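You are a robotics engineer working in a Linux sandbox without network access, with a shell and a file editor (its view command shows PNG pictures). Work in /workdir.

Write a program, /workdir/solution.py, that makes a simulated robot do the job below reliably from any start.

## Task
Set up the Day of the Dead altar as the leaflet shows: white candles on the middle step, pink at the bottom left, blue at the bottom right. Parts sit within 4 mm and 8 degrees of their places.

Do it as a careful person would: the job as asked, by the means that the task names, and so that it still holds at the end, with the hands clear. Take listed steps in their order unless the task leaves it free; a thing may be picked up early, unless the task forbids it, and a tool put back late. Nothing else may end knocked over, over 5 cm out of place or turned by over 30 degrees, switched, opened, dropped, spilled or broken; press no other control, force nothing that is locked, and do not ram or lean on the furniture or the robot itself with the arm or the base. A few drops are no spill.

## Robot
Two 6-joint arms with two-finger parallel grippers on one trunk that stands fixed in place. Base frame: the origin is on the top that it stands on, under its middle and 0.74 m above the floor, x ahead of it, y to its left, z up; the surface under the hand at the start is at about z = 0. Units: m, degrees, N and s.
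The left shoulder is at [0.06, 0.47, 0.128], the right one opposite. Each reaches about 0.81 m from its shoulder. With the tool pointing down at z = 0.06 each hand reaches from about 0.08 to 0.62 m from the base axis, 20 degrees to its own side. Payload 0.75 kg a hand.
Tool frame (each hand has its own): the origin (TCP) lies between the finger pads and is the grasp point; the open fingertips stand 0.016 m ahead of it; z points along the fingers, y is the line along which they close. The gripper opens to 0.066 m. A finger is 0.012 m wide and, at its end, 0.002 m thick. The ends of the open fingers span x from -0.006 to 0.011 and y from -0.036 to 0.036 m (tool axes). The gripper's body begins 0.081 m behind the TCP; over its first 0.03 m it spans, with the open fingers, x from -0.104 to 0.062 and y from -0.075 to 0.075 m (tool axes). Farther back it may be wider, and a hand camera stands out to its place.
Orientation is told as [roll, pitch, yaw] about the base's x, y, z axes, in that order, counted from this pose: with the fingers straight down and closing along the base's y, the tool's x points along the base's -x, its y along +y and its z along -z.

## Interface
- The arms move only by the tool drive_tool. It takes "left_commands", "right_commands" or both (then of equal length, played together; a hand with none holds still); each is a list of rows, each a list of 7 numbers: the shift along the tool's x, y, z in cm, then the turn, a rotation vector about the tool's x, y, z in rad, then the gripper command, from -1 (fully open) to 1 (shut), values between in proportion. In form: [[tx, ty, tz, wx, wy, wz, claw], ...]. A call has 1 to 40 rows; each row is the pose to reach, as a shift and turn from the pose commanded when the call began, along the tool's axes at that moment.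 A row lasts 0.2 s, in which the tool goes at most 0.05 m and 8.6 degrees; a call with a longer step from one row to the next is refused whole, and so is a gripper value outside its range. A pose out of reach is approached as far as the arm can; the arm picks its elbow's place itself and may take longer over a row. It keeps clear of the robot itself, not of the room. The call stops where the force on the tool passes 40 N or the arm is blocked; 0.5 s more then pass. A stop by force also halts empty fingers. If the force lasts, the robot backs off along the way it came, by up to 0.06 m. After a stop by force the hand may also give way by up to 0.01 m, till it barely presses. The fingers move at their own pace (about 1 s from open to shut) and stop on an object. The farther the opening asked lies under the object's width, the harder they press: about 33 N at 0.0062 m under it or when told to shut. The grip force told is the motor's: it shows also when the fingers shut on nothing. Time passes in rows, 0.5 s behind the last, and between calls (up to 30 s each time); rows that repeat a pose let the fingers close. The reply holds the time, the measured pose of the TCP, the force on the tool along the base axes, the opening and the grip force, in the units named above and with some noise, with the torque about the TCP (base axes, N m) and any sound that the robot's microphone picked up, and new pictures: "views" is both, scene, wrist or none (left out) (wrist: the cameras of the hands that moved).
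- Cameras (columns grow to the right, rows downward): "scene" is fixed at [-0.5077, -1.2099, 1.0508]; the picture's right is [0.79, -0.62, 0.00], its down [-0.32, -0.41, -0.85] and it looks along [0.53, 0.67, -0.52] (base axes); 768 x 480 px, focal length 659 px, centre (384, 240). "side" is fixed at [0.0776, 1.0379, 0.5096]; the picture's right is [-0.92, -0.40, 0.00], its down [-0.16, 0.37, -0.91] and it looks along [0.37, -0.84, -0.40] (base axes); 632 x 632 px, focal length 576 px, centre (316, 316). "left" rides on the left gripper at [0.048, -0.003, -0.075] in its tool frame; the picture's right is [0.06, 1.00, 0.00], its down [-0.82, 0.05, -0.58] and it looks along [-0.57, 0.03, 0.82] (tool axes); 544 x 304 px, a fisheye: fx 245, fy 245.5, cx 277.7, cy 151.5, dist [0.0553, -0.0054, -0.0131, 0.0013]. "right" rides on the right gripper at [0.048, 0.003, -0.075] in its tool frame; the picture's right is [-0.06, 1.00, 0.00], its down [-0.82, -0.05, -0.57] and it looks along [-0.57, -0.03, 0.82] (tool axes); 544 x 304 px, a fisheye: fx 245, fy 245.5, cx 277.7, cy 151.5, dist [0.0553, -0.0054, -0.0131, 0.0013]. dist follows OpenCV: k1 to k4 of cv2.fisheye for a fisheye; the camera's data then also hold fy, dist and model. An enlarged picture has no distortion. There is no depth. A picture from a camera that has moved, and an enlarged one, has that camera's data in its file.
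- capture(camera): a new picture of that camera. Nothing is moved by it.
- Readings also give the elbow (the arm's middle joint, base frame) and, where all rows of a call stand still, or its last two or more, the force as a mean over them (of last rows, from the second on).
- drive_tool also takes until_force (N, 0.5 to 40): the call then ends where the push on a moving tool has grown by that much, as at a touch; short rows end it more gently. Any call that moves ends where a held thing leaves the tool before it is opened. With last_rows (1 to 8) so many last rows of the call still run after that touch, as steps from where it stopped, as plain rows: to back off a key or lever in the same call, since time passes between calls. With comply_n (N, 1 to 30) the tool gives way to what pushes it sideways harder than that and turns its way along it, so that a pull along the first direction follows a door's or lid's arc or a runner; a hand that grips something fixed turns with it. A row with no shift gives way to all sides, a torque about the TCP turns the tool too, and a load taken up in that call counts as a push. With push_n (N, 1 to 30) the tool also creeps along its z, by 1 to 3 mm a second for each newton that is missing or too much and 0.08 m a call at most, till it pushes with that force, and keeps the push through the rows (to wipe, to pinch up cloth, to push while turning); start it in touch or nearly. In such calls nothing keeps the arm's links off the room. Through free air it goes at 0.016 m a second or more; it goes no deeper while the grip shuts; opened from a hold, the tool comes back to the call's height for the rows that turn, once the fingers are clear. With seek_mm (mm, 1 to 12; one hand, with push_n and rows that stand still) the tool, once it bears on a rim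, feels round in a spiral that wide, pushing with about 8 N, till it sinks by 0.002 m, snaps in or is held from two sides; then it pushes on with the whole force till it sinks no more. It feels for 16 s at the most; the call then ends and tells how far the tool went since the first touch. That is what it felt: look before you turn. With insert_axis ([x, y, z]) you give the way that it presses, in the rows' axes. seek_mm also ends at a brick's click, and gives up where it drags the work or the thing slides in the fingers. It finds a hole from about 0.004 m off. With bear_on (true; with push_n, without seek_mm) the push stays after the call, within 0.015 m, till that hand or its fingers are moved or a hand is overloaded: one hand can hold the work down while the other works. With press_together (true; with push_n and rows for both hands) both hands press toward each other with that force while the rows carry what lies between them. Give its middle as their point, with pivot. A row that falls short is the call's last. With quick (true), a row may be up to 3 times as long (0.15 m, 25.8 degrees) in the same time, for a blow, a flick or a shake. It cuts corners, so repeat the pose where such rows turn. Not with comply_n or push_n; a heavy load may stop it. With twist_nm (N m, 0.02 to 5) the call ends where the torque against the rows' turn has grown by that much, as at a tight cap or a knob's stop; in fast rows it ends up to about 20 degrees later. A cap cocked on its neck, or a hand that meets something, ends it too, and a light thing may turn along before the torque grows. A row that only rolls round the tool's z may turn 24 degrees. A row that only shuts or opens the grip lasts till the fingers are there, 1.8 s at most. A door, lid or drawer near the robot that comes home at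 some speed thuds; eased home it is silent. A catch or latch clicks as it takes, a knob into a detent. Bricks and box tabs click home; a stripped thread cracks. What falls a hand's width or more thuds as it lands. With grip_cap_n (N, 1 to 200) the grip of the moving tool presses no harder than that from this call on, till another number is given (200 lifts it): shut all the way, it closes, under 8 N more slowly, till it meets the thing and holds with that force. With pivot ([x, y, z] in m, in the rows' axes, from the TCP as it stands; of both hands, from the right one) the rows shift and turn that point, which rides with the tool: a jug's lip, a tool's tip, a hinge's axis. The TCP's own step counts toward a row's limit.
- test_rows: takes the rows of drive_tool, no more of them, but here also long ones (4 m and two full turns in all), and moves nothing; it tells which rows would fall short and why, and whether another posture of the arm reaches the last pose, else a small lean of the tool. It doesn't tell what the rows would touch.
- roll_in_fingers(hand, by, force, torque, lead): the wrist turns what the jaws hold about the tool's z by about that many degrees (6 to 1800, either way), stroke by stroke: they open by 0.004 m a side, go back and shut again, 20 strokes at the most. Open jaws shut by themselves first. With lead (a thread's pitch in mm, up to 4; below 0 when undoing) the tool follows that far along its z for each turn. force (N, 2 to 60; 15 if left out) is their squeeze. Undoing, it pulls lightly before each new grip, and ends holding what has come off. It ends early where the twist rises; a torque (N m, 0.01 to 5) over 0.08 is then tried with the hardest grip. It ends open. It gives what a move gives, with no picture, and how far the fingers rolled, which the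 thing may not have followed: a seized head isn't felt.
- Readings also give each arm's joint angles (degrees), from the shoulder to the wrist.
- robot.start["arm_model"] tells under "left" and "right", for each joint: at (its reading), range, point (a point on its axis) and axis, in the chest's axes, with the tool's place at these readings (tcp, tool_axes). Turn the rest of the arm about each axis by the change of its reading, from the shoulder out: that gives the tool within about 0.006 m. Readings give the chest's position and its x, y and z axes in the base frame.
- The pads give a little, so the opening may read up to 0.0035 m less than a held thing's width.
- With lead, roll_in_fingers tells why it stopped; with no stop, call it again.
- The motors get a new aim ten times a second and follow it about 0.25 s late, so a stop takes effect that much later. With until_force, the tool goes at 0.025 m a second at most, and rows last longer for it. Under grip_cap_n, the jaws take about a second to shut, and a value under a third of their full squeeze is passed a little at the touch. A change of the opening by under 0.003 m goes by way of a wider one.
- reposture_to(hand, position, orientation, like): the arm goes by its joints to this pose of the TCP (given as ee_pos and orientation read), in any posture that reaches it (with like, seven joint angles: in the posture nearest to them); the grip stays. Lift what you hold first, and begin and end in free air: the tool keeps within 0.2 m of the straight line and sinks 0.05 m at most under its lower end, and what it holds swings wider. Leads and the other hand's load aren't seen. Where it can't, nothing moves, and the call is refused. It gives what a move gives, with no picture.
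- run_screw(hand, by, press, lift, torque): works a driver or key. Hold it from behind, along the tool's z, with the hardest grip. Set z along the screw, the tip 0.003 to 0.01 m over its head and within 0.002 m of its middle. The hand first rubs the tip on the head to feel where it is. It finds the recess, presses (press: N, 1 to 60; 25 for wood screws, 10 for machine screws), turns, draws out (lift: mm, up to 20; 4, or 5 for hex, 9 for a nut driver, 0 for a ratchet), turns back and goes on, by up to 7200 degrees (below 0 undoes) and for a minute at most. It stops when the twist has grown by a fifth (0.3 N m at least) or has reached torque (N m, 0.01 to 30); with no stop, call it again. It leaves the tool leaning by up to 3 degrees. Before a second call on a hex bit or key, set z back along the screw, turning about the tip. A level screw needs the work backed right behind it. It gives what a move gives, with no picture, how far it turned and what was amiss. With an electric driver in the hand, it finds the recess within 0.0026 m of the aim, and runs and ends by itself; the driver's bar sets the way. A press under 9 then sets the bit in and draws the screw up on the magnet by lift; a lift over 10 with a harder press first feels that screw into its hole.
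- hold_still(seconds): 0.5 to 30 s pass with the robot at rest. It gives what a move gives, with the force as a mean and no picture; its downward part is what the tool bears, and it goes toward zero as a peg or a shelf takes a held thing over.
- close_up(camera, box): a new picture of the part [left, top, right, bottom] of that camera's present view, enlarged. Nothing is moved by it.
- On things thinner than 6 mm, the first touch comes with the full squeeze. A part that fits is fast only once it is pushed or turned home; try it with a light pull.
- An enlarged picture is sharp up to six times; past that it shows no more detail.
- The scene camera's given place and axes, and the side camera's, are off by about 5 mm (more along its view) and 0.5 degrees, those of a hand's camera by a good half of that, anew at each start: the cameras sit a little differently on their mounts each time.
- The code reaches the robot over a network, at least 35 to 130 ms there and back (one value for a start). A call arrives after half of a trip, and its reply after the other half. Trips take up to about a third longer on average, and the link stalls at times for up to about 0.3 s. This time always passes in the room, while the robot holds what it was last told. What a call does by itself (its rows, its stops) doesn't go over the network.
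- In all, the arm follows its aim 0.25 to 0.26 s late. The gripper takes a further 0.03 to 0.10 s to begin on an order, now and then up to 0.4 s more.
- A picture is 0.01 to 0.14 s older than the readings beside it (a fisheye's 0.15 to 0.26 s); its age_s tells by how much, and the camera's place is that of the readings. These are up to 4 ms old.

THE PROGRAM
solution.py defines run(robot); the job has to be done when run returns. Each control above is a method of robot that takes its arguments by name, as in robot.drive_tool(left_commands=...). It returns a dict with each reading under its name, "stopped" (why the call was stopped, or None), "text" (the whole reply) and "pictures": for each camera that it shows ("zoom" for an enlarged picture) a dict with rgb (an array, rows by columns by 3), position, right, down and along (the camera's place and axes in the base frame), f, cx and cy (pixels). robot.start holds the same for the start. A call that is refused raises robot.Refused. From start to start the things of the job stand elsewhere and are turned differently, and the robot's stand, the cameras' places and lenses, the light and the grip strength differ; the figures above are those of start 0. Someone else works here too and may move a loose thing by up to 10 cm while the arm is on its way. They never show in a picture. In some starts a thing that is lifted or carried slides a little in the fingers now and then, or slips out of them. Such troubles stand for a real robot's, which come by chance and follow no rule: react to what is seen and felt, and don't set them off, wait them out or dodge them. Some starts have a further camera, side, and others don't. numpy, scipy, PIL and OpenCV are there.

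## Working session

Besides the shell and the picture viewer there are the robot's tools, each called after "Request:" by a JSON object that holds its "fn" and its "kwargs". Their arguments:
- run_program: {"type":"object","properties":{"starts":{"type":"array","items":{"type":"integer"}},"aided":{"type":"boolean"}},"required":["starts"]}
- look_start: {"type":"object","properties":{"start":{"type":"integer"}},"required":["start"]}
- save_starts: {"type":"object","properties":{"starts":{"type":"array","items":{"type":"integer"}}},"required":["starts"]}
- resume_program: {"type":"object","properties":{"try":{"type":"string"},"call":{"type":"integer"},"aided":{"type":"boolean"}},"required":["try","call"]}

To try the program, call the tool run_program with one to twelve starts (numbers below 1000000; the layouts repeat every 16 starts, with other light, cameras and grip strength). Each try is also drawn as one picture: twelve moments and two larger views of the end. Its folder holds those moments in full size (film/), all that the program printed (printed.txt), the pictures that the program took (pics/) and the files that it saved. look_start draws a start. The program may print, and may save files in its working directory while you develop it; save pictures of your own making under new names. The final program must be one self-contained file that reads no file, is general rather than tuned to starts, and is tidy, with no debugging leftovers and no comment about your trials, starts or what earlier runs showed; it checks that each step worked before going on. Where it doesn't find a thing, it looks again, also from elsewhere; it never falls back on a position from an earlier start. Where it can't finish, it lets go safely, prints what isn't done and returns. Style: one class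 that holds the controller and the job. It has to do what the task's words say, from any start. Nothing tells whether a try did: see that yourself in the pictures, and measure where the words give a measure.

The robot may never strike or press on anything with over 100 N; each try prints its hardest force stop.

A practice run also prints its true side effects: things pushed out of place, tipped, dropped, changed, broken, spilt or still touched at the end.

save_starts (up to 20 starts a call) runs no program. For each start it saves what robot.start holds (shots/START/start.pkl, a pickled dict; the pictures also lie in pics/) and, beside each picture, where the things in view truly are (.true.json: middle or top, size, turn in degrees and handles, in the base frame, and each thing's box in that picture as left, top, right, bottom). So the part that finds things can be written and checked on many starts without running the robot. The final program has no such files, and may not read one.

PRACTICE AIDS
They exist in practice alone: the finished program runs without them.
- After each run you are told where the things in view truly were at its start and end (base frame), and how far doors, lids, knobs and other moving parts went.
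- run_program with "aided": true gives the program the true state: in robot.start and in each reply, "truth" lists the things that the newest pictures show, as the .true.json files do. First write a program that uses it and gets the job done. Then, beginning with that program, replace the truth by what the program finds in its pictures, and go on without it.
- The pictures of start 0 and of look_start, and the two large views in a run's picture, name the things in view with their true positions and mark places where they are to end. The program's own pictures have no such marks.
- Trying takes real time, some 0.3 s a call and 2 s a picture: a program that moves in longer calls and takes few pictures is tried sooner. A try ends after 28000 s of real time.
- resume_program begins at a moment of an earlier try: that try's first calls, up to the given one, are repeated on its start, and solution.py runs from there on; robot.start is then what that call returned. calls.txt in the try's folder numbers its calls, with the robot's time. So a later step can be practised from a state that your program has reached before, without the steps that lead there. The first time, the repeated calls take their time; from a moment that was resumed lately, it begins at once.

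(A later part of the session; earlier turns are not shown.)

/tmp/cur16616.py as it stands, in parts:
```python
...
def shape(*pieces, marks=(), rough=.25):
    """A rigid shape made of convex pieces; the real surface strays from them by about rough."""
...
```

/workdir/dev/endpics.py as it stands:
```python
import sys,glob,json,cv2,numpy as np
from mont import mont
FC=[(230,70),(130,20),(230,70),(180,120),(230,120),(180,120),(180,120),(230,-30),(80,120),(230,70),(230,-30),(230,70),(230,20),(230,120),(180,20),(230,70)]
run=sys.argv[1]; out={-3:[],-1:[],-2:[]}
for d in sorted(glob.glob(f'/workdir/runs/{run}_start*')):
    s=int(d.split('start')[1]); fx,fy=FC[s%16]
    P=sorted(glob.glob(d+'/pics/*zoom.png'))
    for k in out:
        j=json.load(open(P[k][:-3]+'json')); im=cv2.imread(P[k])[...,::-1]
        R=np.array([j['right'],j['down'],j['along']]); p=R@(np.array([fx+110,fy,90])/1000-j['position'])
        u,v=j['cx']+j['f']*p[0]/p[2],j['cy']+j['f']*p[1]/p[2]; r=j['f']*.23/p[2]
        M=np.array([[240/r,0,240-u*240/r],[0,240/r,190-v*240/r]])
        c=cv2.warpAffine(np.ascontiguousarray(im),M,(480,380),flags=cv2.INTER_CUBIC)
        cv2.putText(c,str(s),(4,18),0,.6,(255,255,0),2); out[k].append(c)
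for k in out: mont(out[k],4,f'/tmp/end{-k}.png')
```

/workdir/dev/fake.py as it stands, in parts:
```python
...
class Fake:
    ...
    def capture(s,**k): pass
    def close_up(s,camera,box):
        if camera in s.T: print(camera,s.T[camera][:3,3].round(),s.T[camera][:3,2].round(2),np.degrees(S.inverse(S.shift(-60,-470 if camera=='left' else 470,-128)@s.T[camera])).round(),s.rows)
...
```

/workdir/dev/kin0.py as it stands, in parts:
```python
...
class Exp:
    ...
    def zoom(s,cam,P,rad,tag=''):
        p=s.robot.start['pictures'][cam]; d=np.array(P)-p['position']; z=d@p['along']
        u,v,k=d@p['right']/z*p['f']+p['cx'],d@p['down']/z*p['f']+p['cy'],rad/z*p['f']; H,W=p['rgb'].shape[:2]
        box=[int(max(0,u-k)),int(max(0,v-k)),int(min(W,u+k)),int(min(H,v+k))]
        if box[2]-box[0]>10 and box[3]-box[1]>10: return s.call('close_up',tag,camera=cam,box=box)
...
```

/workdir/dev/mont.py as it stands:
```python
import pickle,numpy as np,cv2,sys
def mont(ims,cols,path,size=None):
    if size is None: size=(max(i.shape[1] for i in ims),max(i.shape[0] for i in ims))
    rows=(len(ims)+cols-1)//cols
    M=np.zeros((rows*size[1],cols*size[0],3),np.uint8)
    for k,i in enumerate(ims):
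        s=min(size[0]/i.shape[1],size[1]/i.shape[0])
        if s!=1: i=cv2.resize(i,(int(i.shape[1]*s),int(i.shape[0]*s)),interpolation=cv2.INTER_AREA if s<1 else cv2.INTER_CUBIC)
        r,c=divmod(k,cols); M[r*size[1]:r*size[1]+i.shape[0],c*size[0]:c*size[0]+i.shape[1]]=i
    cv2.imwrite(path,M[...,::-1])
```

Request:
{"fn": "run_program", "kwargs": {"starts": [464,465,466,467,468,469,470,471,472,473,474,475]}}

```text
start 464: the program ran to its end; ended at 1218 s after 476 calls; force stops 0; side effects: none; picture: runs/048_start464/film.png
truly, at the start (base frame, m): wooden cross middle [0.46, -0.274, 0.084], turned -62.0 degrees; clay candlestick middle [0.356, 0.316, 0.022], turned 100.0 degrees; altar candle middle [0.359, -0.242, 0.052], turned -62.0 degrees; clay candlestick middle [0.117, 0.228, 0.022], turned 128.0 degrees; altar candle middle [0.405, -0.331, 0.052], turned -62.0 degrees; clay candlestick middle [0.297, 0.457, 0.022], turned -173.0 degrees; altar candle middle [0.429, -0.375, 0.052], turned -62.0 degrees; clay candlestick middle [0.199, 0.293, 0.022], turned 178.0 degrees; altar candle middle [0.382, -0.287, 0.052], turned -62.0 degrees; bud vase middle [0.293, 0.538, 0.029], turned 17.0 degrees; paper marigold middle [0.536, -0.383, 0.013], turned 163.0 degrees; bud vase middle [0.407, 0.502, 0.029], turned -172.0 degrees; paper marigold middle [0.666, -0.046, 0.014], turned 90.0 degrees; cane arch middle [0.507, 0.428, 0.117], turned -91.0 degrees; vine ring middle [0.6, 0.125, 0.008], turned 144.0 degrees; gourd bowl middle [0.212, -0.315, 0.021], turned 22.0 degrees
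truly, at the end (base frame, m): wooden cross middle [0.46, 0.07, 0.136], turned 89.0 degrees; clay candlestick middle [0.376, 0.165, 0.081], turned 56.0 degrees; altar candle middle [0.377, 0.165, 0.127], turned 46.0 degrees; clay candlestick middle [0.28, 0.205, 0.049], turned 165.0 degrees; altar candle middle [0.376, -0.025, 0.127], turned 42.0 degrees; clay candlestick middle [0.376, -0.026, 0.081], turned -6.0 degrees; altar candle middle [0.28, 0.206, 0.095], turned -97.0 degrees; clay candlestick middle [0.28, -0.064, 0.049], turned 150.0 degrees; altar candle middle [0.281, -0.064, 0.095], turned -29.0 degrees; bud vase middle [0.453, 0.139, 0.12], turned 108.0 degrees; paper marigold middle [0.453, -0.001, 0.157], turned 146.0 degrees; bud vase middle [0.453, -0.001, 0.12], turned -84.0 degrees; paper marigold middle [0.454, 0.139, 0.157], turned 75.0 degrees; cane arch middle [0.49, 0.069, 0.169], turned -90.0 degrees; vine ring middle [0.375, 0.071, 0.067], turned -159.0 degrees; gourd bowl middle [0.375, 0.07, 0.088], turned 128.0 degrees
The altar is set up.

start 465: the program ran to its end; ended at 1156 s after 472 calls; force stops 0; side effects: none; picture: runs/048_start465/film.png
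truly, at the start (base frame, m): wooden cross middle [0.377, -0.361, 0.084], turned -103.0 degrees; clay candlestick middle [0.108, 0.091, 0.022], turned 124.0 degrees; altar candle middle [0.32, -0.271, 0.052], turned -103.0 degrees; clay candlestick middle [0.22, 0.5, 0.022], turned -151.0 degrees; altar candle middle [0.298, -0.369, 0.052], turned -103.0 degrees; clay candlestick middle [0.193, 0.366, 0.022], turned 25.0 degrees; altar candle middle [0.287, -0.418, 0.052], turned -103.0 degrees; clay candlestick middle [0.131, 0.267, 0.022], turned -70.0 degrees; altar candle middle [0.309, -0.32, 0.052], turned -103.0 degrees; bud vase middle [0.041, 0.214, 0.029], turned -98.0 degrees; paper marigold middle [0.51, -0.081, 0.014], turned 84.0 degrees; bud vase middle [0.299, 0.456, 0.029], turned -33.0 degrees; paper marigold middle [0.197, -0.186, 0.027], turned 140.0 degrees; cane arch middle [0.412, 0.345, 0.117], turned -89.0 degrees; vine ring middle [0.309, 0.297, 0.008], turned 109.0 degrees; gourd bowl middle [0.179, -0.329, 0.021], turned 28.0 degrees
truly, at the end (base frame, m): wooden cross middle [0.36, 0.02, 0.136], turned -90.0 degrees; clay candlestick middle [0.275, -0.075, 0.081], turned -178.0 degrees; altar candle middle [0.276, 0.117, 0.127], turned -102.0 degrees; clay candlestick middle [0.179, -0.114, 0.049], turned -15.0 degrees; altar candle middle [0.275, -0.074, 0.127], turned -92.0 degrees; clay candlestick middle [0.18, 0.155, 0.049], turned -16.0 degrees; altar candle middle [0.18, 0.155, 0.095], turned 46.0 degrees; clay candlestick middle [0.275, 0.117, 0.081], turned -145.0 degrees; altar candle middle [0.179, -0.113, 0.095], turned -60.0 degrees; bud vase middle [0.352, -0.049, 0.12], turned 173.0 degrees; paper marigold middle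 [0.352, 0.091, 0.157], turned 79.0 degrees; bud vase middle [0.352, 0.09, 0.12], turned 68.0 degrees; paper marigold middle [0.351, -0.047, 0.157], turned -66.0 degrees; cane arch middle [0.39, 0.02, 0.169], turned -90.0 degrees; vine ring middle [0.274, 0.021, 0.067], turned 51.0 degrees; gourd bowl middle [0.275, 0.021, 0.088], turned 137.0 degrees
Setback: the marigold has turned in the fingers
The altar is set up.

start 466: the program ran to its end; ended at 1234 s after 462 calls; force stops 0; side effects: none; picture: runs/048_start466/film.png
truly, at the start (base frame, m): wooden cross middle [0.436, -0.225, 0.084], turned -96.0 degrees; clay candlestick middle [0.214, 0.284, 0.022], turned 3.0 degrees; altar candle middle [0.369, -0.142, 0.052], turned -96.0 degrees; clay candlestick middle [0.238, 0.353, 0.022], turned -23.0 degrees; altar candle middle [0.359, -0.242, 0.052], turned -96.0 degrees; clay candlestick middle [0.312, 0.321, 0.022], turned 145.0 degrees; altar candle middle [0.353, -0.291, 0.052], turned -96.0 degrees; clay candlestick middle [0.354, 0.577, 0.022], turned -152.0 degrees; altar candle middle [0.364, -0.192, 0.052], turned -96.0 degrees; bud vase middle [0.217, 0.536, 0.029], turned -39.0 degrees; paper marigold middle [0.681, -0.277, 0.014], turned 29.0 degrees; bud vase middle [0.349, 0.447, 0.029], turned -23.0 degrees; paper marigold middle [0.604, -0.12, 0.013], turned -16.0 degrees; cane arch middle [0.517, 0.442, 0.117], turned -92.0 degrees; vine ring middle [0.603, -0.001, 0.008], turned 13.0 degrees; gourd bowl middle [0.403, -0.479, 0.021], turned -24.0 degrees
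truly, at the end (base frame, m): wooden cross middle [0.46, 0.07, 0.136], turned 90.0 degrees; clay candlestick middle [0.281, 0.206, 0.049], turned -2.0 degrees; altar candle middle [0.377, 0.165, 0.127], turned -105.0 degrees; clay candlestick middle [0.282, -0.065, 0.049], turned 171.0 degrees; altar candle middle [0.375, -0.024, 0.127], turned -105.0 degrees; clay candlestick middle [0.375, -0.024, 0.081], turned 55.0 degrees; altar candle middle [0.281, 0.206, 0.095], turned -155.0 degrees; clay candlestick middle [0.377, 0.165, 0.081], turned 117.0 degrees; altar candle middle [0.282, -0.064, 0.095], turned -74.0 degrees; bud vase middle [0.453, 0.138, 0.12], turned 61.0 degrees; paper marigold middle [0.452, 0.139, 0.157], turned 85.0 degrees; bud vase middle [0.453, 0.0, 0.12], turned -102.0 degrees; paper marigold middle [0.454, -0.001, 0.157], turned 77.0 degrees; cane arch middle [0.49, 0.07, 0.169], turned -90.0 degrees; vine ring middle [0.375, 0.07, 0.067], turned -107.0 degrees; gourd bowl middle [0.375, 0.07, 0.088], turned 93.0 degrees
Setback: things have been moved
The altar is set up.

start 467: the program ran to its end; ended at 1138 s after 439 calls; force stops 0; side effects: none; picture: runs/048_start467/film.png
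truly, at the start (base frame, m): wooden cross middle [0.449, -0.184, 0.084], turned -87.0 degrees; clay candlestick middle [0.112, 0.04, 0.022], turned -152.0 degrees; altar candle middle [0.371, -0.112, 0.052], turned -87.0 degrees; clay candlestick middle [0.311, 0.436, 0.022], turned 54.0 degrees; altar candle middle [0.376, -0.212, 0.052], turned -87.0 degrees; clay candlestick middle [0.049, 0.172, 0.022], turned 107.0 degrees; altar candle middle [0.378, -0.262, 0.052], turned -87.0 degrees; clay candlestick middle [0.139, 0.58, 0.022], turned -44.0 degrees; altar candle middle [0.373, -0.162, 0.052], turned -87.0 degrees; bud vase middle [0.275, 0.33, 0.029], turned 118.0 degrees; paper marigold middle [0.177, -0.279, 0.014], turned -135.0 degrees; bud vase middle [0.489, 0.268, 0.029], turned 168.0 degrees; paper marigold middle [0.303, -0.351, 0.013], turned -115.0 degrees; cane arch middle [0.483, 0.45, 0.117], turned -94.0 degrees; vine ring middle [0.502, 0.17, 0.008], turned 165.0 degrees; gourd bowl middle [0.199, -0.133, 0.021], turned -88.0 degrees
truly, at the end (base frame, m): wooden cross middle [0.41, 0.12, 0.136], turned 89.0 degrees; clay candlestick middle [0.324, 0.215, 0.081], turned -138.0 degrees; altar candle middle [0.325, 0.215, 0.127], turned -78.0 degrees; clay candlestick middle [0.231, 0.255, 0.049], turned 11.0 degrees; altar candle middle [0.326, 0.023, 0.127], turned -104.0 degrees; clay candlestick middle [0.326, 0.024, 0.081], turned -178.0 degrees; altar candle middle [0.231, 0.256, 0.095], turned -142.0 degrees; clay candlestick middle [0.23, -0.015, 0.049], turned 90.0 degrees; altar candle middle [0.23, -0.015, 0.095], turned -53.0 degrees; bud vase middle [0.403, 0.191, 0.12], turned -133.0 degrees; paper marigold middle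 [0.402, 0.191, 0.157], turned 108.0 degrees; bud vase middle [0.403, 0.05, 0.12], turned -60.0 degrees; paper marigold middle [0.403, 0.05, 0.157], turned 75.0 degrees; cane arch middle [0.44, 0.12, 0.169], turned -90.0 degrees; vine ring middle [0.325, 0.121, 0.067], turned 180.0 degrees; gourd bowl middle [0.325, 0.122, 0.088], turned -65.0 degrees
The altar is set up.

start 468: the program ran to its end; ended at 1299 s after 467 calls; force stops 1, the hardest at 40 N; side effects: none; picture: runs/048_start468/film.png
truly, at the start (base frame, m): wooden cross middle [0.495, -0.205, 0.084], turned -90.0 degrees; clay candlestick middle [0.205, 0.113, 0.022], turned 23.0 degrees; altar candle middle [0.42, -0.129, 0.052], turned -90.0 degrees; clay candlestick middle [0.323, 0.311, 0.022], turned 143.0 degrees; altar candle middle [0.42, -0.23, 0.052], turned -90.0 degrees; clay candlestick middle [0.401, 0.477, 0.022], turned -180.0 degrees; altar candle middle [0.42, -0.28, 0.052], turned -90.0 degrees; clay candlestick middle [0.423, 0.613, 0.022], turned -80.0 degrees; altar candle middle [0.42, -0.18, 0.052], turned -90.0 degrees; bud vase middle [0.292, 0.506, 0.029], turned 89.0 degrees; paper marigold middle [0.446, -0.094, 0.032], turned -150.0 degrees; bud vase middle [0.189, 0.266, 0.029], turned -115.0 degrees; paper marigold middle [0.489, -0.397, 0.014], turned 54.0 degrees; cane arch middle [0.516, 0.443, 0.117], turned -94.0 degrees; vine ring middle [0.326, 0.605, 0.008], turned -36.0 degrees; gourd bowl middle [0.311, -0.339, 0.021], turned -114.0 degrees
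truly, at the end (base frame, m): wooden cross middle [0.46, 0.12, 0.136], turned 90.0 degrees; clay candlestick middle [0.28, 0.255, 0.049], turned 11.0 degrees; altar candle middle [0.376, 0.215, 0.127], turned -104.0 degrees; clay candlestick middle [0.281, -0.014, 0.049], turned 157.0 degrees; altar candle middle [0.376, 0.026, 0.127], turned -108.0 degrees; clay candlestick middle [0.376, 0.025, 0.081], turned 154.0 degrees; altar candle middle [0.28, 0.255, 0.095], turned -131.0 degrees; clay candlestick middle [0.376, 0.215, 0.081], turned -172.0 degrees; altar candle middle [0.28, -0.014, 0.095], turned -75.0 degrees; bud vase middle [0.453, 0.189, 0.12], turned -179.0 degrees; paper marigold middle [0.453, 0.189, 0.157], turned -56.0 degrees; bud vase middle [0.452, 0.05, 0.12], turned -134.0 degrees; paper marigold middle [0.452, 0.051, 0.157], turned 100.0 degrees; cane arch middle [0.49, 0.12, 0.169], turned -90.0 degrees; vine ring middle [0.375, 0.121, 0.067], turned -137.0 degrees; gourd bowl middle [0.375, 0.121, 0.088], turned -5.0 degrees
Setback: the right arm stopped: stopped in row 14 (right hand): the arm was blocked; the commanded pose is now the measured one
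Setback: the right arm stopped: stopped in row 12 (right hand): the force on the tool passed its limit at 40 N (the readings are from after the stop); the commanded pose is now the measured one
The altar is set up.

start 469: the program ran to its end; ended at 1206 s after 494 calls; force stops 0; side effects: none; picture: runs/048_start469/film.png
truly, at the start (base frame, m): wooden cross middle [0.575, -0.126, 0.084], turned -96.0 degrees; clay candlestick middle [0.385, 0.576, 0.022], turned 71.0 degrees; altar candle middle [0.507, -0.044, 0.052], turned -96.0 degrees; clay candlestick middle [0.384, 0.43, 0.022], turned 96.0 degrees; altar candle middle [0.497, -0.144, 0.052], turned -96.0 degrees; clay candlestick middle [0.5, 0.275, 0.022], turned 90.0 degrees; altar candle middle [0.492, -0.193, 0.052], turned -96.0 degrees; clay candlestick middle [0.165, 0.363, 0.022], turned -25.0 degrees; altar candle middle [0.502, -0.094, 0.052], turned -96.0 degrees; bud vase middle [0.399, 0.339, 0.029], turned -29.0 degrees; paper marigold middle [0.189, -0.248, 0.014], turned 142.0 degrees; bud vase middle [0.21, 0.524, 0.029], turned 176.0 degrees; paper marigold middle [0.203, -0.127, 0.014], turned 88.0 degrees; cane arch middle [0.482, 0.473, 0.117], turned -87.0 degrees; vine ring middle [0.134, 0.26, 0.008], turned 178.0 degrees; gourd bowl middle [0.31, -0.367, 0.021], turned 169.0 degrees
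truly, at the end (base frame, m): wooden cross middle [0.41, 0.12, 0.136], turned -91.0 degrees; clay candlestick middle [0.324, 0.025, 0.081], turned 27.0 degrees; altar candle middle [0.324, 0.025, 0.127], turned -121.0 degrees; clay candlestick middle [0.232, 0.256, 0.049], turned 55.0 degrees; altar candle middle [0.326, 0.216, 0.127], turned -30.0 degrees; clay candlestick middle [0.325, 0.216, 0.081], turned 90.0 degrees; altar candle middle [0.232, 0.256, 0.095], turned 3.0 degrees; clay candlestick middle [0.231, -0.016, 0.049], turned -140.0 degrees; altar candle middle [0.231, -0.016, 0.095], turned -64.0 degrees; bud vase middle [0.403, 0.05, 0.12], turned 52.0 degrees; paper marigold middle [0.403, 0.051, 0.157], turned 122.0 degrees; bud vase middle [0.401, 0.19, 0.12], turned -79.0 degrees; paper marigold middle [0.402, 0.19, 0.157], turned 110.0 degrees; cane arch middle [0.44, 0.12, 0.169], turned -90.0 degrees; vine ring middle [0.325, 0.122, 0.067], turned 168.0 degrees; gourd bowl middle [0.326, 0.122, 0.088], turned -67.0 degrees
The altar is set up.

start 470: the program ran to its end; ended at 1412 s after 528 calls; force stops 0; side effects: none; picture: runs/048_start470/film.png
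truly, at the start (base frame, m): wooden cross middle [0.445, -0.205, 0.084], turned -90.0 degrees; clay candlestick middle [0.272, 0.311, 0.022], turned -108.0 degrees; altar candle middle [0.37, -0.13, 0.052], turned -90.0 degrees; clay candlestick middle [0.061, 0.229, 0.022], turned 111.0 degrees; altar candle middle [0.37, -0.23, 0.052], turned -90.0 degrees; clay candlestick middle [0.493, 0.129, 0.022], turned -88.0 degrees; altar candle middle [0.37, -0.28, 0.052], turned -90.0 degrees; clay candlestick middle [0.268, 0.415, 0.022], turned -34.0 degrees; altar candle middle [0.37, -0.18, 0.052], turned -90.0 degrees; bud vase middle [0.276, 0.489, 0.029], turned -106.0 degrees; paper marigold middle [0.577, 0.039, 0.013], turned 144.0 degrees; bud vase middle [0.349, 0.352, 0.029], turned -18.0 degrees; paper marigold middle [0.632, -0.229, 0.014], turned 61.0 degrees; cane arch middle [0.45, 0.466, 0.117], turned -91.0 degrees; vine ring middle [0.511, 0.206, 0.008], turned -88.0 degrees; gourd bowl middle [0.197, -0.238, 0.021], turned 176.0 degrees
truly, at the end (base frame, m): wooden cross middle [0.41, 0.12, 0.136], turned 90.0 degrees; clay candlestick middle [0.326, 0.025, 0.081], turned -61.0 degrees; altar candle middle [0.326, 0.214, 0.127], turned -104.0 degrees; clay candlestick middle [0.229, 0.256, 0.049], turned 156.0 degrees; altar candle middle [0.326, 0.025, 0.127], turned -105.0 degrees; clay candlestick middle [0.326, 0.213, 0.081], turned -60.0 degrees; altar candle middle [0.23, 0.257, 0.095], turned -123.0 degrees; clay candlestick middle [0.23, -0.015, 0.049], turned -98.0 degrees; altar candle middle [0.23, -0.014, 0.095], turned -62.0 degrees; bud vase middle [0.402, 0.189, 0.12], turned -1.0 degrees; paper marigold middle [0.402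, 0.189, 0.157], turned 138.0 degrees; bud vase middle [0.403, 0.05, 0.12], turned 88.0 degrees; paper marigold middle [0.402, 0.05, 0.157], turned 12.0 degrees; cane arch middle [0.44, 0.12, 0.169], turned -90.0 degrees; vine ring middle [0.326, 0.121, 0.067], turned -119.0 degrees; gourd bowl middle [0.326, 0.121, 0.088], turned -97.0 degrees
Setback: things have been moved
The altar is set up.

start 471: the program ran to its end; ended at 1296 s after 485 calls; force stops 0; side effects: none; picture: runs/048_start471/film.png
truly, at the start (base frame, m): wooden cross middle [0.552, -0.365, 0.084], turned -86.0 degrees; clay candlestick middle [0.146, 0.252, 0.022], turned 54.0 degrees; altar candle middle [0.472, -0.295, 0.052], turned -86.0 degrees; clay candlestick middle [0.148, 0.35, 0.022], turned -149.0 degrees; altar candle middle [0.479, -0.395, 0.052], turned -86.0 degrees; clay candlestick middle [0.276, 0.181, 0.022], turned 69.0 degrees; altar candle middle [0.482, -0.445, 0.052], turned -86.0 degrees; clay candlestick middle [0.406, 0.473, 0.022], turned -127.0 degrees; altar candle middle [0.476, -0.345, 0.052], turned -86.0 degrees; bud vase middle [0.062, 0.244, 0.029], turned 23.0 degrees; paper marigold middle [0.562, -0.196, 0.014], turned 176.0 degrees; bud vase middle [0.389, 0.191, 0.029], turned 52.0 degrees; paper marigold middle [0.364, -0.379, 0.014], turned 149.0 degrees; cane arch middle [0.523, 0.322, 0.117], turned -97.0 degrees; vine ring middle [0.641, -0.077, 0.008], turned 155.0 degrees; gourd bowl middle [0.251, -0.347, 0.021], turned -50.0 degrees
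truly, at the end (base frame, m): wooden cross middle [0.46, -0.03, 0.136], turned -90.0 degrees; clay candlestick middle [0.279, 0.104, 0.049], turned 25.0 degrees; altar candle middle [0.376, 0.064, 0.127], turned -15.0 degrees; clay candlestick middle [0.281, -0.165, 0.049], turned 1.0 degrees; altar candle middle [0.374, -0.124, 0.127], turned -103.0 degrees; clay candlestick middle [0.376, 0.064, 0.081], turned 54.0 degrees; altar candle middle [0.279, 0.105, 0.095], turned -54.0 degrees; clay candlestick middle [0.374, -0.125, 0.081], turned -143.0 degrees; altar candle middle [0.282, -0.165, 0.095], turned -40.0 degrees; bud vase middle [0.452, 0.039, 0.12], turned -66.0 degrees; paper marigold middle [0.455, -0.101, 0.157], turned 119.0 degrees; bud vase middle [0.454, -0.101, 0.12], turned 158.0 degrees; paper marigold middle [0.452, 0.04, 0.157], turned 91.0 degrees; cane arch middle [0.49, -0.03, 0.169], turned -90.0 degrees; vine ring middle [0.375, -0.029, 0.067], turned -74.0 degrees; gourd bowl middle [0.375, -0.029, 0.088], turned 45.0 degrees
Setback: the fingers missed the ring
Setback: the right arm stopped: it did not follow
The altar is set up.

start 472: the program ran to its end; ended at 1214 s after 456 calls; force stops 0; side effects: none; picture: runs/048_start472/film.png
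truly, at the start (base frame, m): wooden cross middle [0.325, -0.227, 0.084], turned -91.0 degrees; clay candlestick middle [0.206, 0.492, 0.022], turned -169.0 degrees; altar candle middle [0.251, -0.151, 0.052], turned -91.0 degrees; clay candlestick middle [-0.052, 0.313, 0.022], turned 155.0 degrees; altar candle middle [0.249, -0.251, 0.052], turned -91.0 degrees; clay candlestick middle [0.408, 0.177, 0.022], turned 48.0 degrees; altar candle middle [0.248, -0.301, 0.052], turned -91.0 degrees; clay candlestick middle [0.268, 0.62, 0.022], turned -179.0 degrees; altar candle middle [0.25, -0.201, 0.052], turned -91.0 degrees; bud vase middle [0.186, 0.6, 0.029], turned 141.0 degrees; paper marigold middle [0.448, -0.203, 0.014], turned -3.0 degrees; bud vase middle [0.134, 0.347, 0.029], turned 178.0 degrees; paper marigold middle [0.488, 0.037, 0.014], turned 86.0 degrees; cane arch middle [0.367, 0.498, 0.117], turned -90.0 degrees; vine ring middle [0.256, 0.411, 0.008], turned -107.0 degrees; gourd bowl middle [0.106, -0.259, 0.021], turned 68.0 degrees
truly, at the end (base frame, m): wooden cross middle [0.31, 0.12, 0.136], turned 89.0 degrees; clay candlestick middle [0.131, 0.256, 0.049], turned 88.0 degrees; altar candle middle [0.226, 0.215, 0.127], turned -76.0 degrees; clay candlestick middle [0.129, -0.015, 0.049], turned -177.0 degrees; altar candle middle [0.225, 0.026, 0.127], turned -77.0 degrees; clay candlestick middle [0.225, 0.026, 0.081], turned -134.0 degrees; altar candle middle [0.132, 0.256, 0.095], turned -119.0 degrees; clay candlestick middle [0.226, 0.216, 0.081], turned 3.0 degrees; altar candle middle [0.129, -0.014, 0.095], turned -76.0 degrees; bud vase middle [0.302, 0.189, 0.12], turned -157.0 degrees; paper marigold middle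 [0.302, 0.19, 0.157], turned 70.0 degrees; bud vase middle [0.302, 0.05, 0.12], turned 77.0 degrees; paper marigold middle [0.302, 0.051, 0.157], turned 57.0 degrees; cane arch middle [0.34, 0.12, 0.169], turned -90.0 degrees; vine ring middle [0.225, 0.121, 0.067], turned 176.0 degrees; gourd bowl middle [0.225, 0.12, 0.088], turned -173.0 degrees
Setback: things have been moved
The altar is set up.

start 473: the program ran to its end; ended at 1097 s after 416 calls; force stops 0; side effects: none; picture: runs/048_start473/film.png
truly, at the start (base frame, m): wooden cross middle [0.487, -0.3, 0.084], turned -92.0 degrees; clay candlestick middle [0.286, 0.525, 0.022], turned 34.0 degrees; altar candle middle [0.415, -0.222, 0.052], turned -92.0 degrees; clay candlestick middle [0.292, 0.303, 0.022], turned 14.0 degrees; altar candle middle [0.411, -0.322, 0.052], turned -92.0 degrees; clay candlestick middle [0.249, 0.443, 0.022], turned -162.0 degrees; altar candle middle [0.409, -0.371, 0.052], turned -92.0 degrees; clay candlestick middle [0.115, 0.223, 0.022], turned 26.0 degrees; altar candle middle [0.413, -0.272, 0.052], turned -92.0 degrees; bud vase middle [0.426, 0.422, 0.029], turned 85.0 degrees; paper marigold middle [0.529, -0.113, 0.013], turned -179.0 degrees; bud vase middle [0.381, 0.539, 0.029], turned -93.0 degrees; paper marigold middle [0.577, -0.174, 0.013], turned 160.0 degrees; cane arch middle [0.528, 0.453, 0.117], turned -90.0 degrees; vine ring middle [0.428, 0.319, 0.008], turned -98.0 degrees; gourd bowl middle [0.217, -0.34, 0.021], turned 87.0 degrees
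truly, at the end (base frame, m): wooden cross middle [0.46, 0.07, 0.136], turned 89.0 degrees; clay candlestick middle [0.28, 0.205, 0.049], turned -28.0 degrees; altar candle middle [0.376, 0.166, 0.127], turned 15.0 degrees; clay candlestick middle [0.376, 0.166, 0.081], turned -32.0 degrees; altar candle middle [0.376, -0.027, 0.127], turned -107.0 degrees; clay candlestick middle [0.281, -0.065, 0.049], turned 5.0 degrees; altar candle middle [0.28, 0.205, 0.095], turned -134.0 degrees; clay candlestick middle [0.376, -0.027, 0.081], turned 162.0 degrees; altar candle middle [0.281, -0.064, 0.095], turned -59.0 degrees; bud vase middle [0.452, -0.001, 0.12], turned -168.0 degrees; paper marigold middle [0.452, -0.001, 0.157], turned 99.0 degrees; bud vase middle [0.452, 0.139, 0.12], turned -2.0 degrees; paper marigold middle [0.452, 0.139, 0.157], turned 136.0 degrees; cane arch middle [0.49, 0.07, 0.169], turned -90.0 degrees; vine ring middle [0.375, 0.072, 0.067], turned 141.0 degrees; gourd bowl middle [0.375, 0.072, 0.088], turned -134.0 degrees
The altar is set up.

start 474: the program ran to its end; ended at 1096 s after 421 calls; force stops 0; side effects: none; picture: runs/048_start474/film.png
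truly, at the start (base frame, m): wooden cross middle [0.454, -0.372, 0.084], turned -91.0 degrees; clay candlestick middle [0.381, 0.253, 0.022], turned 94.0 degrees; altar candle middle [0.38, -0.295, 0.052], turned -91.0 degrees; clay candlestick middle [0.276, 0.228, 0.022], turned 68.0 degrees; altar candle middle [0.379, -0.395, 0.052], turned -91.0 degrees; clay candlestick middle [0.146, 0.203, 0.022], turned 118.0 degrees; altar candle middle [0.378, -0.445, 0.052], turned -91.0 degrees; clay candlestick middle [0.358, 0.432, 0.022], turned -59.0 degrees; altar candle middle [0.38, -0.345, 0.052], turned -91.0 degrees; bud vase middle [0.147, 0.339, 0.029], turned -162.0 degrees; paper marigold middle [0.656, -0.486, 0.013], turned -61.0 degrees; bud vase middle [0.208, 0.095, 0.029], turned -168.0 degrees; paper marigold middle [0.431, -0.262, 0.032], turned 146.0 degrees; cane arch middle [0.531, 0.338, 0.117], turned -92.0 degrees; vine ring middle [0.591, -0.053, 0.008], turned 90.0 degrees; gourd bowl middle [0.241, -0.462, 0.021], turned -68.0 degrees
truly, at the end (base frame, m): wooden cross middle [0.46, -0.03, 0.136], turned -89.0 degrees; clay candlestick middle [0.376, 0.065, 0.081], turned 52.0 degrees; altar candle middle [0.376, 0.066, 0.127], turned -13.0 degrees; clay candlestick middle [0.279, 0.105, 0.049], turned 54.0 degrees; altar candle middle [0.375, -0.125, 0.127], turned -106.0 degrees; clay candlestick middle [0.376, -0.126, 0.081], turned 57.0 degrees; altar candle middle [0.279, 0.106, 0.095], turned -62.0 degrees; clay candlestick middle [0.28, -0.164, 0.049], turned -57.0 degrees; altar candle middle [0.28, -0.164, 0.095], turned -56.0 degrees; bud vase middle [0.452, 0.039, 0.12], turned 21.0 degrees; paper marigold middle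 [0.452, 0.04, 0.157], turned 67.0 degrees; bud vase middle [0.452, -0.099, 0.12], turned -150.0 degrees; paper marigold middle [0.452, -0.099, 0.157], turned -74.0 degrees; cane arch middle [0.49, -0.031, 0.169], turned -90.0 degrees; vine ring middle [0.375, -0.031, 0.067], turned -118.0 degrees; gourd bowl middle [0.375, -0.031, 0.088], turned 82.0 degrees
The altar is set up.

start 475: the program ran to its end; ended at 1264 s after 494 calls; force stops 0; side effects: none; picture: runs/048_start475/film.png
truly, at the start (base frame, m): wooden cross middle [0.484, -0.236, 0.084], turned -91.0 degrees; clay candlestick middle [0.358, 0.522, 0.022], turned 120.0 degrees; altar candle middle [0.41, -0.16, 0.052], turned -91.0 degrees; clay candlestick middle [0.347, 0.287, 0.022], turned 146.0 degrees; altar candle middle [0.408, -0.26, 0.052], turned -91.0 degrees; clay candlestick middle [0.349, 0.405, 0.022], turned -55.0 degrees; altar candle middle [0.407, -0.31, 0.052], turned -91.0 degrees; clay candlestick middle [0.145, 0.323, 0.022], turned -35.0 degrees; altar candle middle [0.409, -0.21, 0.052], turned -91.0 degrees; bud vase middle [0.239, 0.305, 0.029], turned 119.0 degrees; paper marigold middle [0.416, -0.416, 0.014], turned 89.0 degrees; bud vase middle [0.448, 0.445, 0.029], turned 0.0 degrees; paper marigold middle [0.601, -0.22, 0.014], turned -165.0 degrees; cane arch middle [0.532, 0.433, 0.117], turned -88.0 degrees; vine ring middle [0.447, 0.327, 0.008], turned -81.0 degrees; gourd bowl middle [0.2, -0.318, 0.021], turned 133.0 degrees
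truly, at the end (base frame, m): wooden cross middle [0.46, 0.07, 0.136], turned 89.0 degrees; clay candlestick middle [0.374, -0.024, 0.081], turned 134.0 degrees; altar candle middle [0.376, 0.165, 0.127], turned 2.0 degrees; clay candlestick middle [0.376, 0.164, 0.081], turned 132.0 degrees; altar candle middle [0.375, -0.024, 0.127], turned -104.0 degrees; clay candlestick middle [0.28, 0.204, 0.049], turned -86.0 degrees; altar candle middle [0.28, 0.204, 0.095], turned 29.0 degrees; clay candlestick middle [0.279, -0.064, 0.05], turned -111.0 degrees; altar candle middle [0.282, -0.067, 0.096], turned -61.0 degrees; bud vase middle [0.453, 0.138, 0.12], turned -91.0 degrees; paper marigold middle [0.453, 0.139, 0.157], turned 107.0 degrees; bud vase middle [0.452, 0.0, 0.12], turned 91.0 degrees; paper marigold middle [0.452, 0.0, 0.157], turned 153.0 degrees; cane arch middle [0.49, 0.07, 0.169], turned -90.0 degrees; vine ring middle [0.375, 0.07, 0.067], turned 111.0 degrees; gourd bowl middle [0.375, 0.07, 0.088], turned -106.0 degrees
Setback: things have been moved
The altar is set up.
```

```bash
cd /workdir/dev; cat > seq.py <<'E'
import sys,glob
d=glob.glob(f'/workdir/runs/{sys.argv[1]}')[0]
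L=[l.split() for l in open(d+'/calls.txt')]
Z=iter(sorted(glob.glob(d+'/pics/*zoom.png')))
t0=0; out=[]; run=[]
for l in L:
    n,t,k=int(l[0]),float(l[1]),l[3]
    if k=='close_up':
        if run: out.append((n,'['+' '.join(run)+']')); run=[]
        out.append((n,f'P{n}={next(Z)[-12:-9]}'))
    else: run.append(('R' if k!='drive_tool' else '')+'%.1f'%(t-t0))
    t0=t
print(' '.join(o for n,o in out if int(sys.argv[2])<=n<=int(sys.argv[3])))
E
python - 048_start468 55 260 < seq.py; echo; python - 048_start471 55 130 < seq.py; echo; python - 048_start475 330 500 < seq.py; sed -n 1642,1663p ../solution.py; python - 048 < endxy.py; python - 048 < endpics.py
```

```text
[2.7] P56=073 [2.6] P58=075 [6.9 34.2 5.3] P62=081 [3.7 2.0 4.0 3.5 R0.9 4.2 R0.8 7.7] P71=093 [6.4] P73=095 [4.9 6.6] P76=099 [6.6 4.7 3.2 R0.8 4.2 R0.8 7.8] P84=109 [3.0] P86=111 [8.9 1.2 8.8 1.4] P91=117 [8.9 1.2 4.8 7.4] P96=123 P97=124 [4.9 2.8 1.0 1.0 2.0 2.0 3.6] P105=133 P106=134 [14.3 1.0 7.7] P110=139 [3.6 2.0 4.0 8.3] P115=145 P116=146 [3.4 2.8 2.0 2.0 3.6] P122=153 P123=154 [36.5 0.8 7.0] P127=159 [3.9 2.1 4.0 4.8] P132=165 P133=166 [3.0 1.0 2.0 2.7] P138=171 P139=172 [2.1 3.6] P142=175 P143=176 [5.1 4.1] P146=180 [3.8 2.1 4.0 4.3 5.0 5.1] P153=188 P154=189 [3.1 2.1 2.0 3.6 6.1 6.8 8.7 2.0] P163=199 P164=200 [2.9 2.0 3.0] P168=204 P169=205 [2.1 3.6] P172=208 P173=209 [10.4 9.5 3.6] P177=214 [3.6 2.0 4.0 9.1 4.8] P183=221 P184=222 [3.4 1.0 1.0 1.0 1.1 2.0 2.0 3.6] P193=231 P194=232 [6.4 4.6] P197=236 [3.6 2.1 4.0 4.9] P202=241 P203=242 [3.3 1.0 1.0 2.0 2.0 3.5] P210=249 P211=250 [6.7 3.8] P214=254 [3.6 2.0 4.0 6.3] P219=259 P220=260 [3.2 1.0 2.0 3.4] P225=265 P226=266 [2.1 3.6] P229=270 P230=271 [6.5 8.0] P233=274 [3.6 2.0 4.0 8.1] P238=279 P239=280 [3.6 1.0 1.0 2.0 3.6] P245=287 P246=288 [2.4 3.6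] P249=291 P250=292 [12.1 1.4 7.2] P254=296 [3.7 2.0 4.0 6.8] P259=302 P260=303

[3.3] P55=072 [2.7] P57=074 [2.8] P59=077 [6.9 34.7 5.3] P63=082 [3.9 2.0 2.0 3.7 4.7 R0.8 5.3 R0.9 6.2] P73=095 [7.8] P75=097 [4.4 5.0] P78=101 [4.9 34.5 5.3] P82=106 [3.9 2.0 4.2 6.7] P87=112 P88=113 [3.4 1.1 1.0 1.1 1.0 1.0 2.1 2.0 3.6] P98=124 P99=125 [30.0 6.3] P102=129 [4.0 2.1 4.0 5.2] P107=135 P108=136 [3.2 1.1 1.0 1.1 1.0 1.0 2.1 3.0] P117=145 P118=146 [2.1 3.6] P121=150 P122=151 [6.2 5.7] P125=154

[3.1 1.0 1.0 1.0 1.0 1.0 1.0 2.0 2.0 3.7] P339=383 P340=384 [4.5 2.8] P343=387 [3.6 2.0 4.0 7.2] P348=393 P349=394 [3.5 2.8 1.0 1.0 2.0 3.0] P356=401 P357=402 [3.2 1.0 1.0 1.0 2.0 2.0 3.7] P365=410 P366=411 [12.9 4.5] P369=415 [3.7 2.0 4.0 3.9] P374=420 P375=421 [3.2 2.0 2.0 3.4] P380=426 P381=427 [7.9 6.7] P384=430 [3.6 2.0 4.0 6.8] P389=436 P390=437 [3.3 2.1 2.2 2.0 3.6] P396=443 P397=444 [4.2 5.4] P400=447 [3.6 2.0 4.0 4.2] P405=452 P406=453 [3.3 2.0 2.2 2.0 3.6] P412=460 P413=461 [4.9 5.7] P416=464 [3.6 2.0 4.0 8.6] P421=469 P422=470 [2.9 1.0 2.0 2.2 2.0 3.6] P429=477 P430=478 [9.6 5.4] P433=482 [3.6 2.0 4.0 2.9] P438=487 P439=488 [3.2 2.0 2.2 2.0 3.6] P445=494 P446=495 [8.5 3.3] P449=498 [3.6 2.0 4.0 6.3] P454=504 P455=505 [3.6 2.8 1.0 1.0 1.0 1.0 1.1 2.0 1.9 3.6] P466=516 P467=517 [3.7 4.1] P470=520 [3.8 2.0 4.0 3.4] P475=525 P476=526 [3.2 2.0 2.0 3.6] P481=531 P482=532 [3.9 R0.9 6.1 R0.8 6.5] P488=539 [4.0] P490=541 [6.1 6.3] P493=544
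    def occupant(self, task):
        """The part that is at a task's goal or nearly so."""
        return next((part for part in self.parts()
                     if part.kind == task.kind and norm(middle(part) - apply(task.goal, part.shape.centre)) < 40), None)

    def done(self, task):
        """Whether a task's part sits in its place; the first tries are held to a finer measure than the job asks."""
        part, base = self.occupant(task), task.base and self.occupant(task.base)
        if part is None:
            return False
        offset = middle(part) - apply(task.goal, part.shape.centre)
        distance, turned = norm(offset), (inv(task.goal) @ part.pose).diagonal()
        if base and part.kind == "tamal":  # no hollow centres it, so it is measured from its plate too, with a margin
            distance = max(distance, norm((offset - (base.pose - task.base.goal)[:3, 3])[:2])) + .6
        angle = np.arccos(min(turned[2], 1) if part.kind in ROUND and part.kind != "ring" else
                          min(np.abs(turned[2 * (part.kind == "ring"):]))) / DEG
        if task.tries in (1, 2) and not task.settled:
            task.settled = (distance < 3.2 and offset[2] < 1.6 + task.depth / 20
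                            and angle < (2.5 if part.kind == "vase" else 5))
            return task.settled
        return distance < 4 and angle < 8

464 tamal 1.5 mm (from plate 1.9) 3.1 deg | plate 1.4 | [ 1.3 -0.7] [0.9 1.1] bowl at [374.8  70.8]
465 tamal 0.3 mm (from plate 0.6) 0.2 deg | plate 0.6 | [-0.2 -0.3] [ 0.3 -0.5] bowl at [274.5  20.5]
466 tamal 2.0 mm (from plate 1.6) 0.5 deg | plate 1.5 | [ 2.  -0.1] [ 0.9 -1.2] bowl at [375.1  70.3]
467 tamal 0.6 mm (from plate 0.8) -3.2 deg | plate 0.2 | [-0.   0.6] [-0.2 -0.1] bowl at [325.1 121.3]
468 tamal 0.8 mm (from plate 1.7) -2.0 deg | plate 1.8 | [0.6 0.4] [-0.4  1.7] bowl at [374.6 121.3]
469 tamal 3.5 mm (from plate 1.2) -2.8 deg | plate 2.3 | [2.9 1.9] [1.8 1.5] bowl at [325.6 122.2]
470 tamal 0.7 mm (from plate 1.3) -1.7 deg | plate 1.6 | [0.6 0.3] [0.3 1.5] bowl at [325.7 121.8]
471 tamal 3.3 mm (from plate 1.5) 2.5 deg | plate 2.2 | [3.3 0.3] [ 2.1 -0.6] bowl at [375.  -28.9]
472 tamal 1.7 mm (from plate 0.8) -3.8 deg | plate 1.4 | [ 1.7 -0.1] [ 1.2 -0.7] bowl at [224.8 120.9]
473 tamal 2.0 mm (from plate 1.2) 0.8 deg | plate 1.1 | [ 1.5 -1.3] [ 1.1 -0.2] bowl at [375.3  71.8]
474 tamal 4.1 mm (from plate 2.7) 3.4 deg | plate 1.5 | [4.1 0.4] [ 1.5 -0.1] bowl at [374.8 -30.8]
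475 tamal 1.8 mm (from plate 1.7) -0.4 deg | plate 1.1 | [ 1.3 -1.3] [1.  0.4] bowl at [375.5  70.8]
```

```bash
cd /workdir/dev; cat > pm.py <<'E'
import cv2,numpy as np,sys
T=[]
for a in sys.argv[1:]:
    if not a.isdigit(): d=a; continue
    im=cv2.imread(f'/workdir/runs/{d}/pics/{int(a):03d}_zoom.png'); h,w=im.shape[:2]; s=min(470/w,470/h); im=cv2.resize(im,None,fx=s,fy=s,interpolation=cv2.INTER_AREA)
    t=np.zeros((470,470,3),'u1'); t[:im.shape[0],:im.shape[1]]=im[:470,:470]; cv2.putText(t,d[-3:]+':'+a,(5,22),0,.7,(0,255,255),2); T.append(t)
while len(T)%4: T.append(T[0]*0)
cv2.imwrite('/tmp/pm.png',np.vstack([np.hstack(T[i:i+4]) for i in range(0,len(T),4)]))
E
python - 048_start468 81 93 95 109 117 048_start471 82 95 048_start475 495 < pm.py
```

```text
(no output)
```

View /tmp/pm.png

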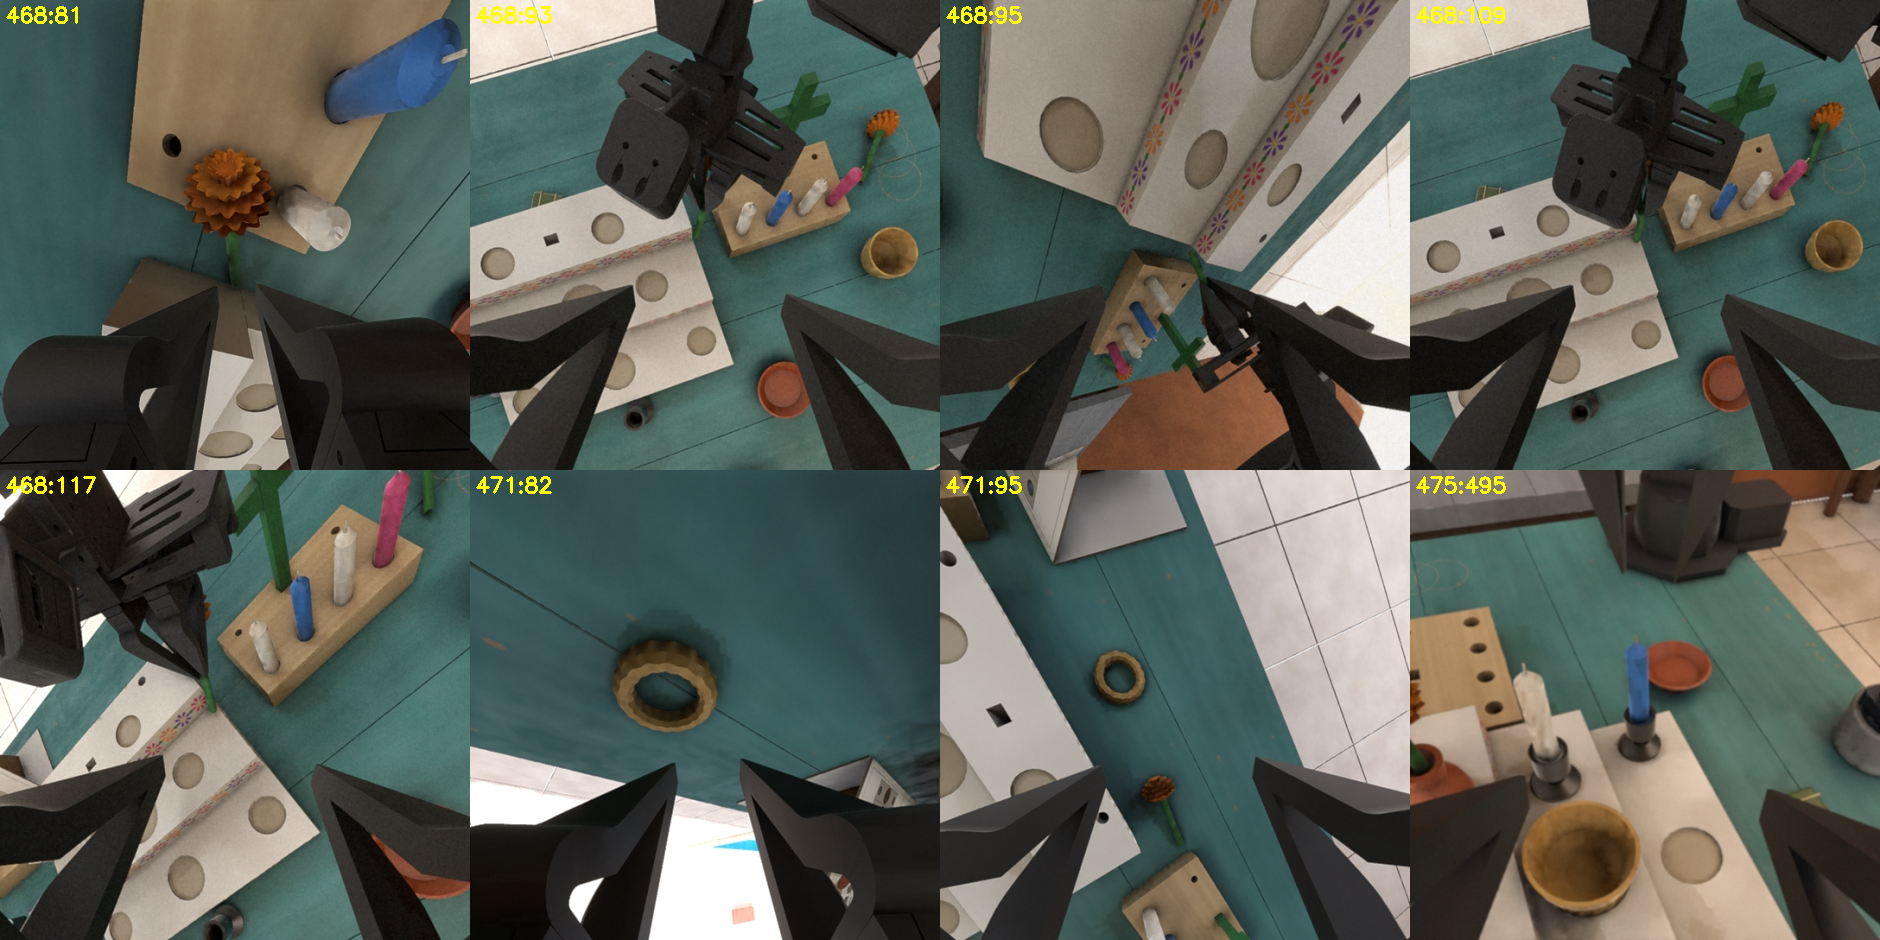

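```bash
cd /workdir; cat > solution.py <<'E'
def run(robot):
    print("\n".join(l for l in robot.start["text"].split("\n") if "chest" not in l)[:1500])
    robot.close_up(camera="right", box=[120, 0, 424, 304])
    robot.capture(camera="scene")
    robot.capture(camera="left")
    try:
        robot.capture(camera="side")
    except Exception as e:
        print(e)
E
cp solution.py dev/probe2.py
```

```text
(no output)
```

Request:
{"fn": "resume_program", "kwargs": {"try": "048_start468", "call": 66}}

```text
start 468: the program ran to its end; ended at 187 s after 4 calls; force stops 0; side effects: altar bloom0 is still touched; picture: runs/049_start468/film.png
truly, at the start (base frame, m): wooden cross middle [0.495, -0.205, 0.084], turned -90.0 degrees; clay candlestick middle [0.205, 0.113, 0.022], turned 23.0 degrees; altar candle middle [0.42, -0.129, 0.052], turned -90.0 degrees; clay candlestick middle [0.323, 0.311, 0.022], turned 143.0 degrees; altar candle middle [0.42, -0.23, 0.052], turned -90.0 degrees; clay candlestick middle [0.401, 0.477, 0.022], turned -180.0 degrees; altar candle middle [0.42, -0.28, 0.052], turned -90.0 degrees; clay candlestick middle [0.423, 0.613, 0.022], turned -80.0 degrees; altar candle middle [0.42, -0.18, 0.052], turned -90.0 degrees; bud vase middle [0.292, 0.506, 0.029], turned 89.0 degrees; paper marigold middle [0.446, -0.094, 0.032], turned -150.0 degrees; bud vase middle [0.189, 0.266, 0.029], turned -115.0 degrees; paper marigold middle [0.489, -0.397, 0.014], turned 54.0 degrees; cane arch middle [0.516, 0.443, 0.117], turned -94.0 degrees; vine ring middle [0.326, 0.605, 0.008], turned -36.0 degrees; gourd bowl middle [0.311, -0.339, 0.021], turned -114.0 degrees
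truly, at the end (base frame, m): wooden cross middle [0.495, -0.205, 0.084], turned -90.0 degrees; clay candlestick middle [0.205, 0.113, 0.022], turned 23.0 degrees; altar candle middle [0.42, -0.129, 0.052], turned -90.0 degrees; clay candlestick middle [0.323, 0.311, 0.022], turned 143.0 degrees; altar candle middle [0.42, -0.23, 0.052], turned -90.0 degrees; clay candlestick middle [0.401, 0.477, 0.022], turned -180.0 degrees; altar candle middle [0.42, -0.28, 0.052], turned -90.0 degrees; clay candlestick middle [0.423, 0.613, 0.022], turned -80.0 degrees; altar candle middle [0.42, -0.18, 0.052], turned -90.0 degrees; bud vase middle [0.292, 0.506, 0.029], turned 89.0 degrees; paper marigold middle [0.447, -0.086, 0.106], turned -131.0 degrees; bud vase middle [0.189, 0.266, 0.029], turned -115.0 degrees; paper marigold middle [0.489, -0.397, 0.014], turned 54.0 degrees; cane arch middle [0.516, 0.443, 0.117], turned -94.0 degrees; vine ring middle [0.326, 0.605, 0.008], turned -36.0 degrees; gourd bowl middle [0.311, -0.339, 0.021], turned -114.0 degrees
time: 186.3
left_ee_pos: [0.145, 0.372, 0.1634]
left_orientation: [-61.3, 5.0, -35.5]
left_wrist_force: [0.3, -0.7, -0.5]
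left_wrist_torque: [0.04, -0.02, 0.01]
left_width: 0.066
left_grasp_force: 0.2
left_joint angles: [-11.6, -20.4, 0.0, 145.1, 36.1, 106.2, -50.8]
left_elbow: [0.012, 0.46, 0.4299]
right_ee_pos: [0.4302, -0.0689, 0.1159]
right_orientation: [1.5, -11.9, 131.2]
right_wrist_force: [0.0, -0.8, -0.6]
right_wrist_torque: [0.21, 0.06, -0.05]
right_width: 0.0078
right_grasp_force: 25.6
right_joint angles: [42.9, 43.1, 0.0, 46.0, 11.9, 92.0, -88.1]
right_elbow: [0.2421, -0.3012, 0.306]
right joints allow a turn about the tool's z of: [260.0, -80.0]
stops so far: 1
stopped in row 14 (right hand): the arm was blocked; the commanded pose is now the measured one
```

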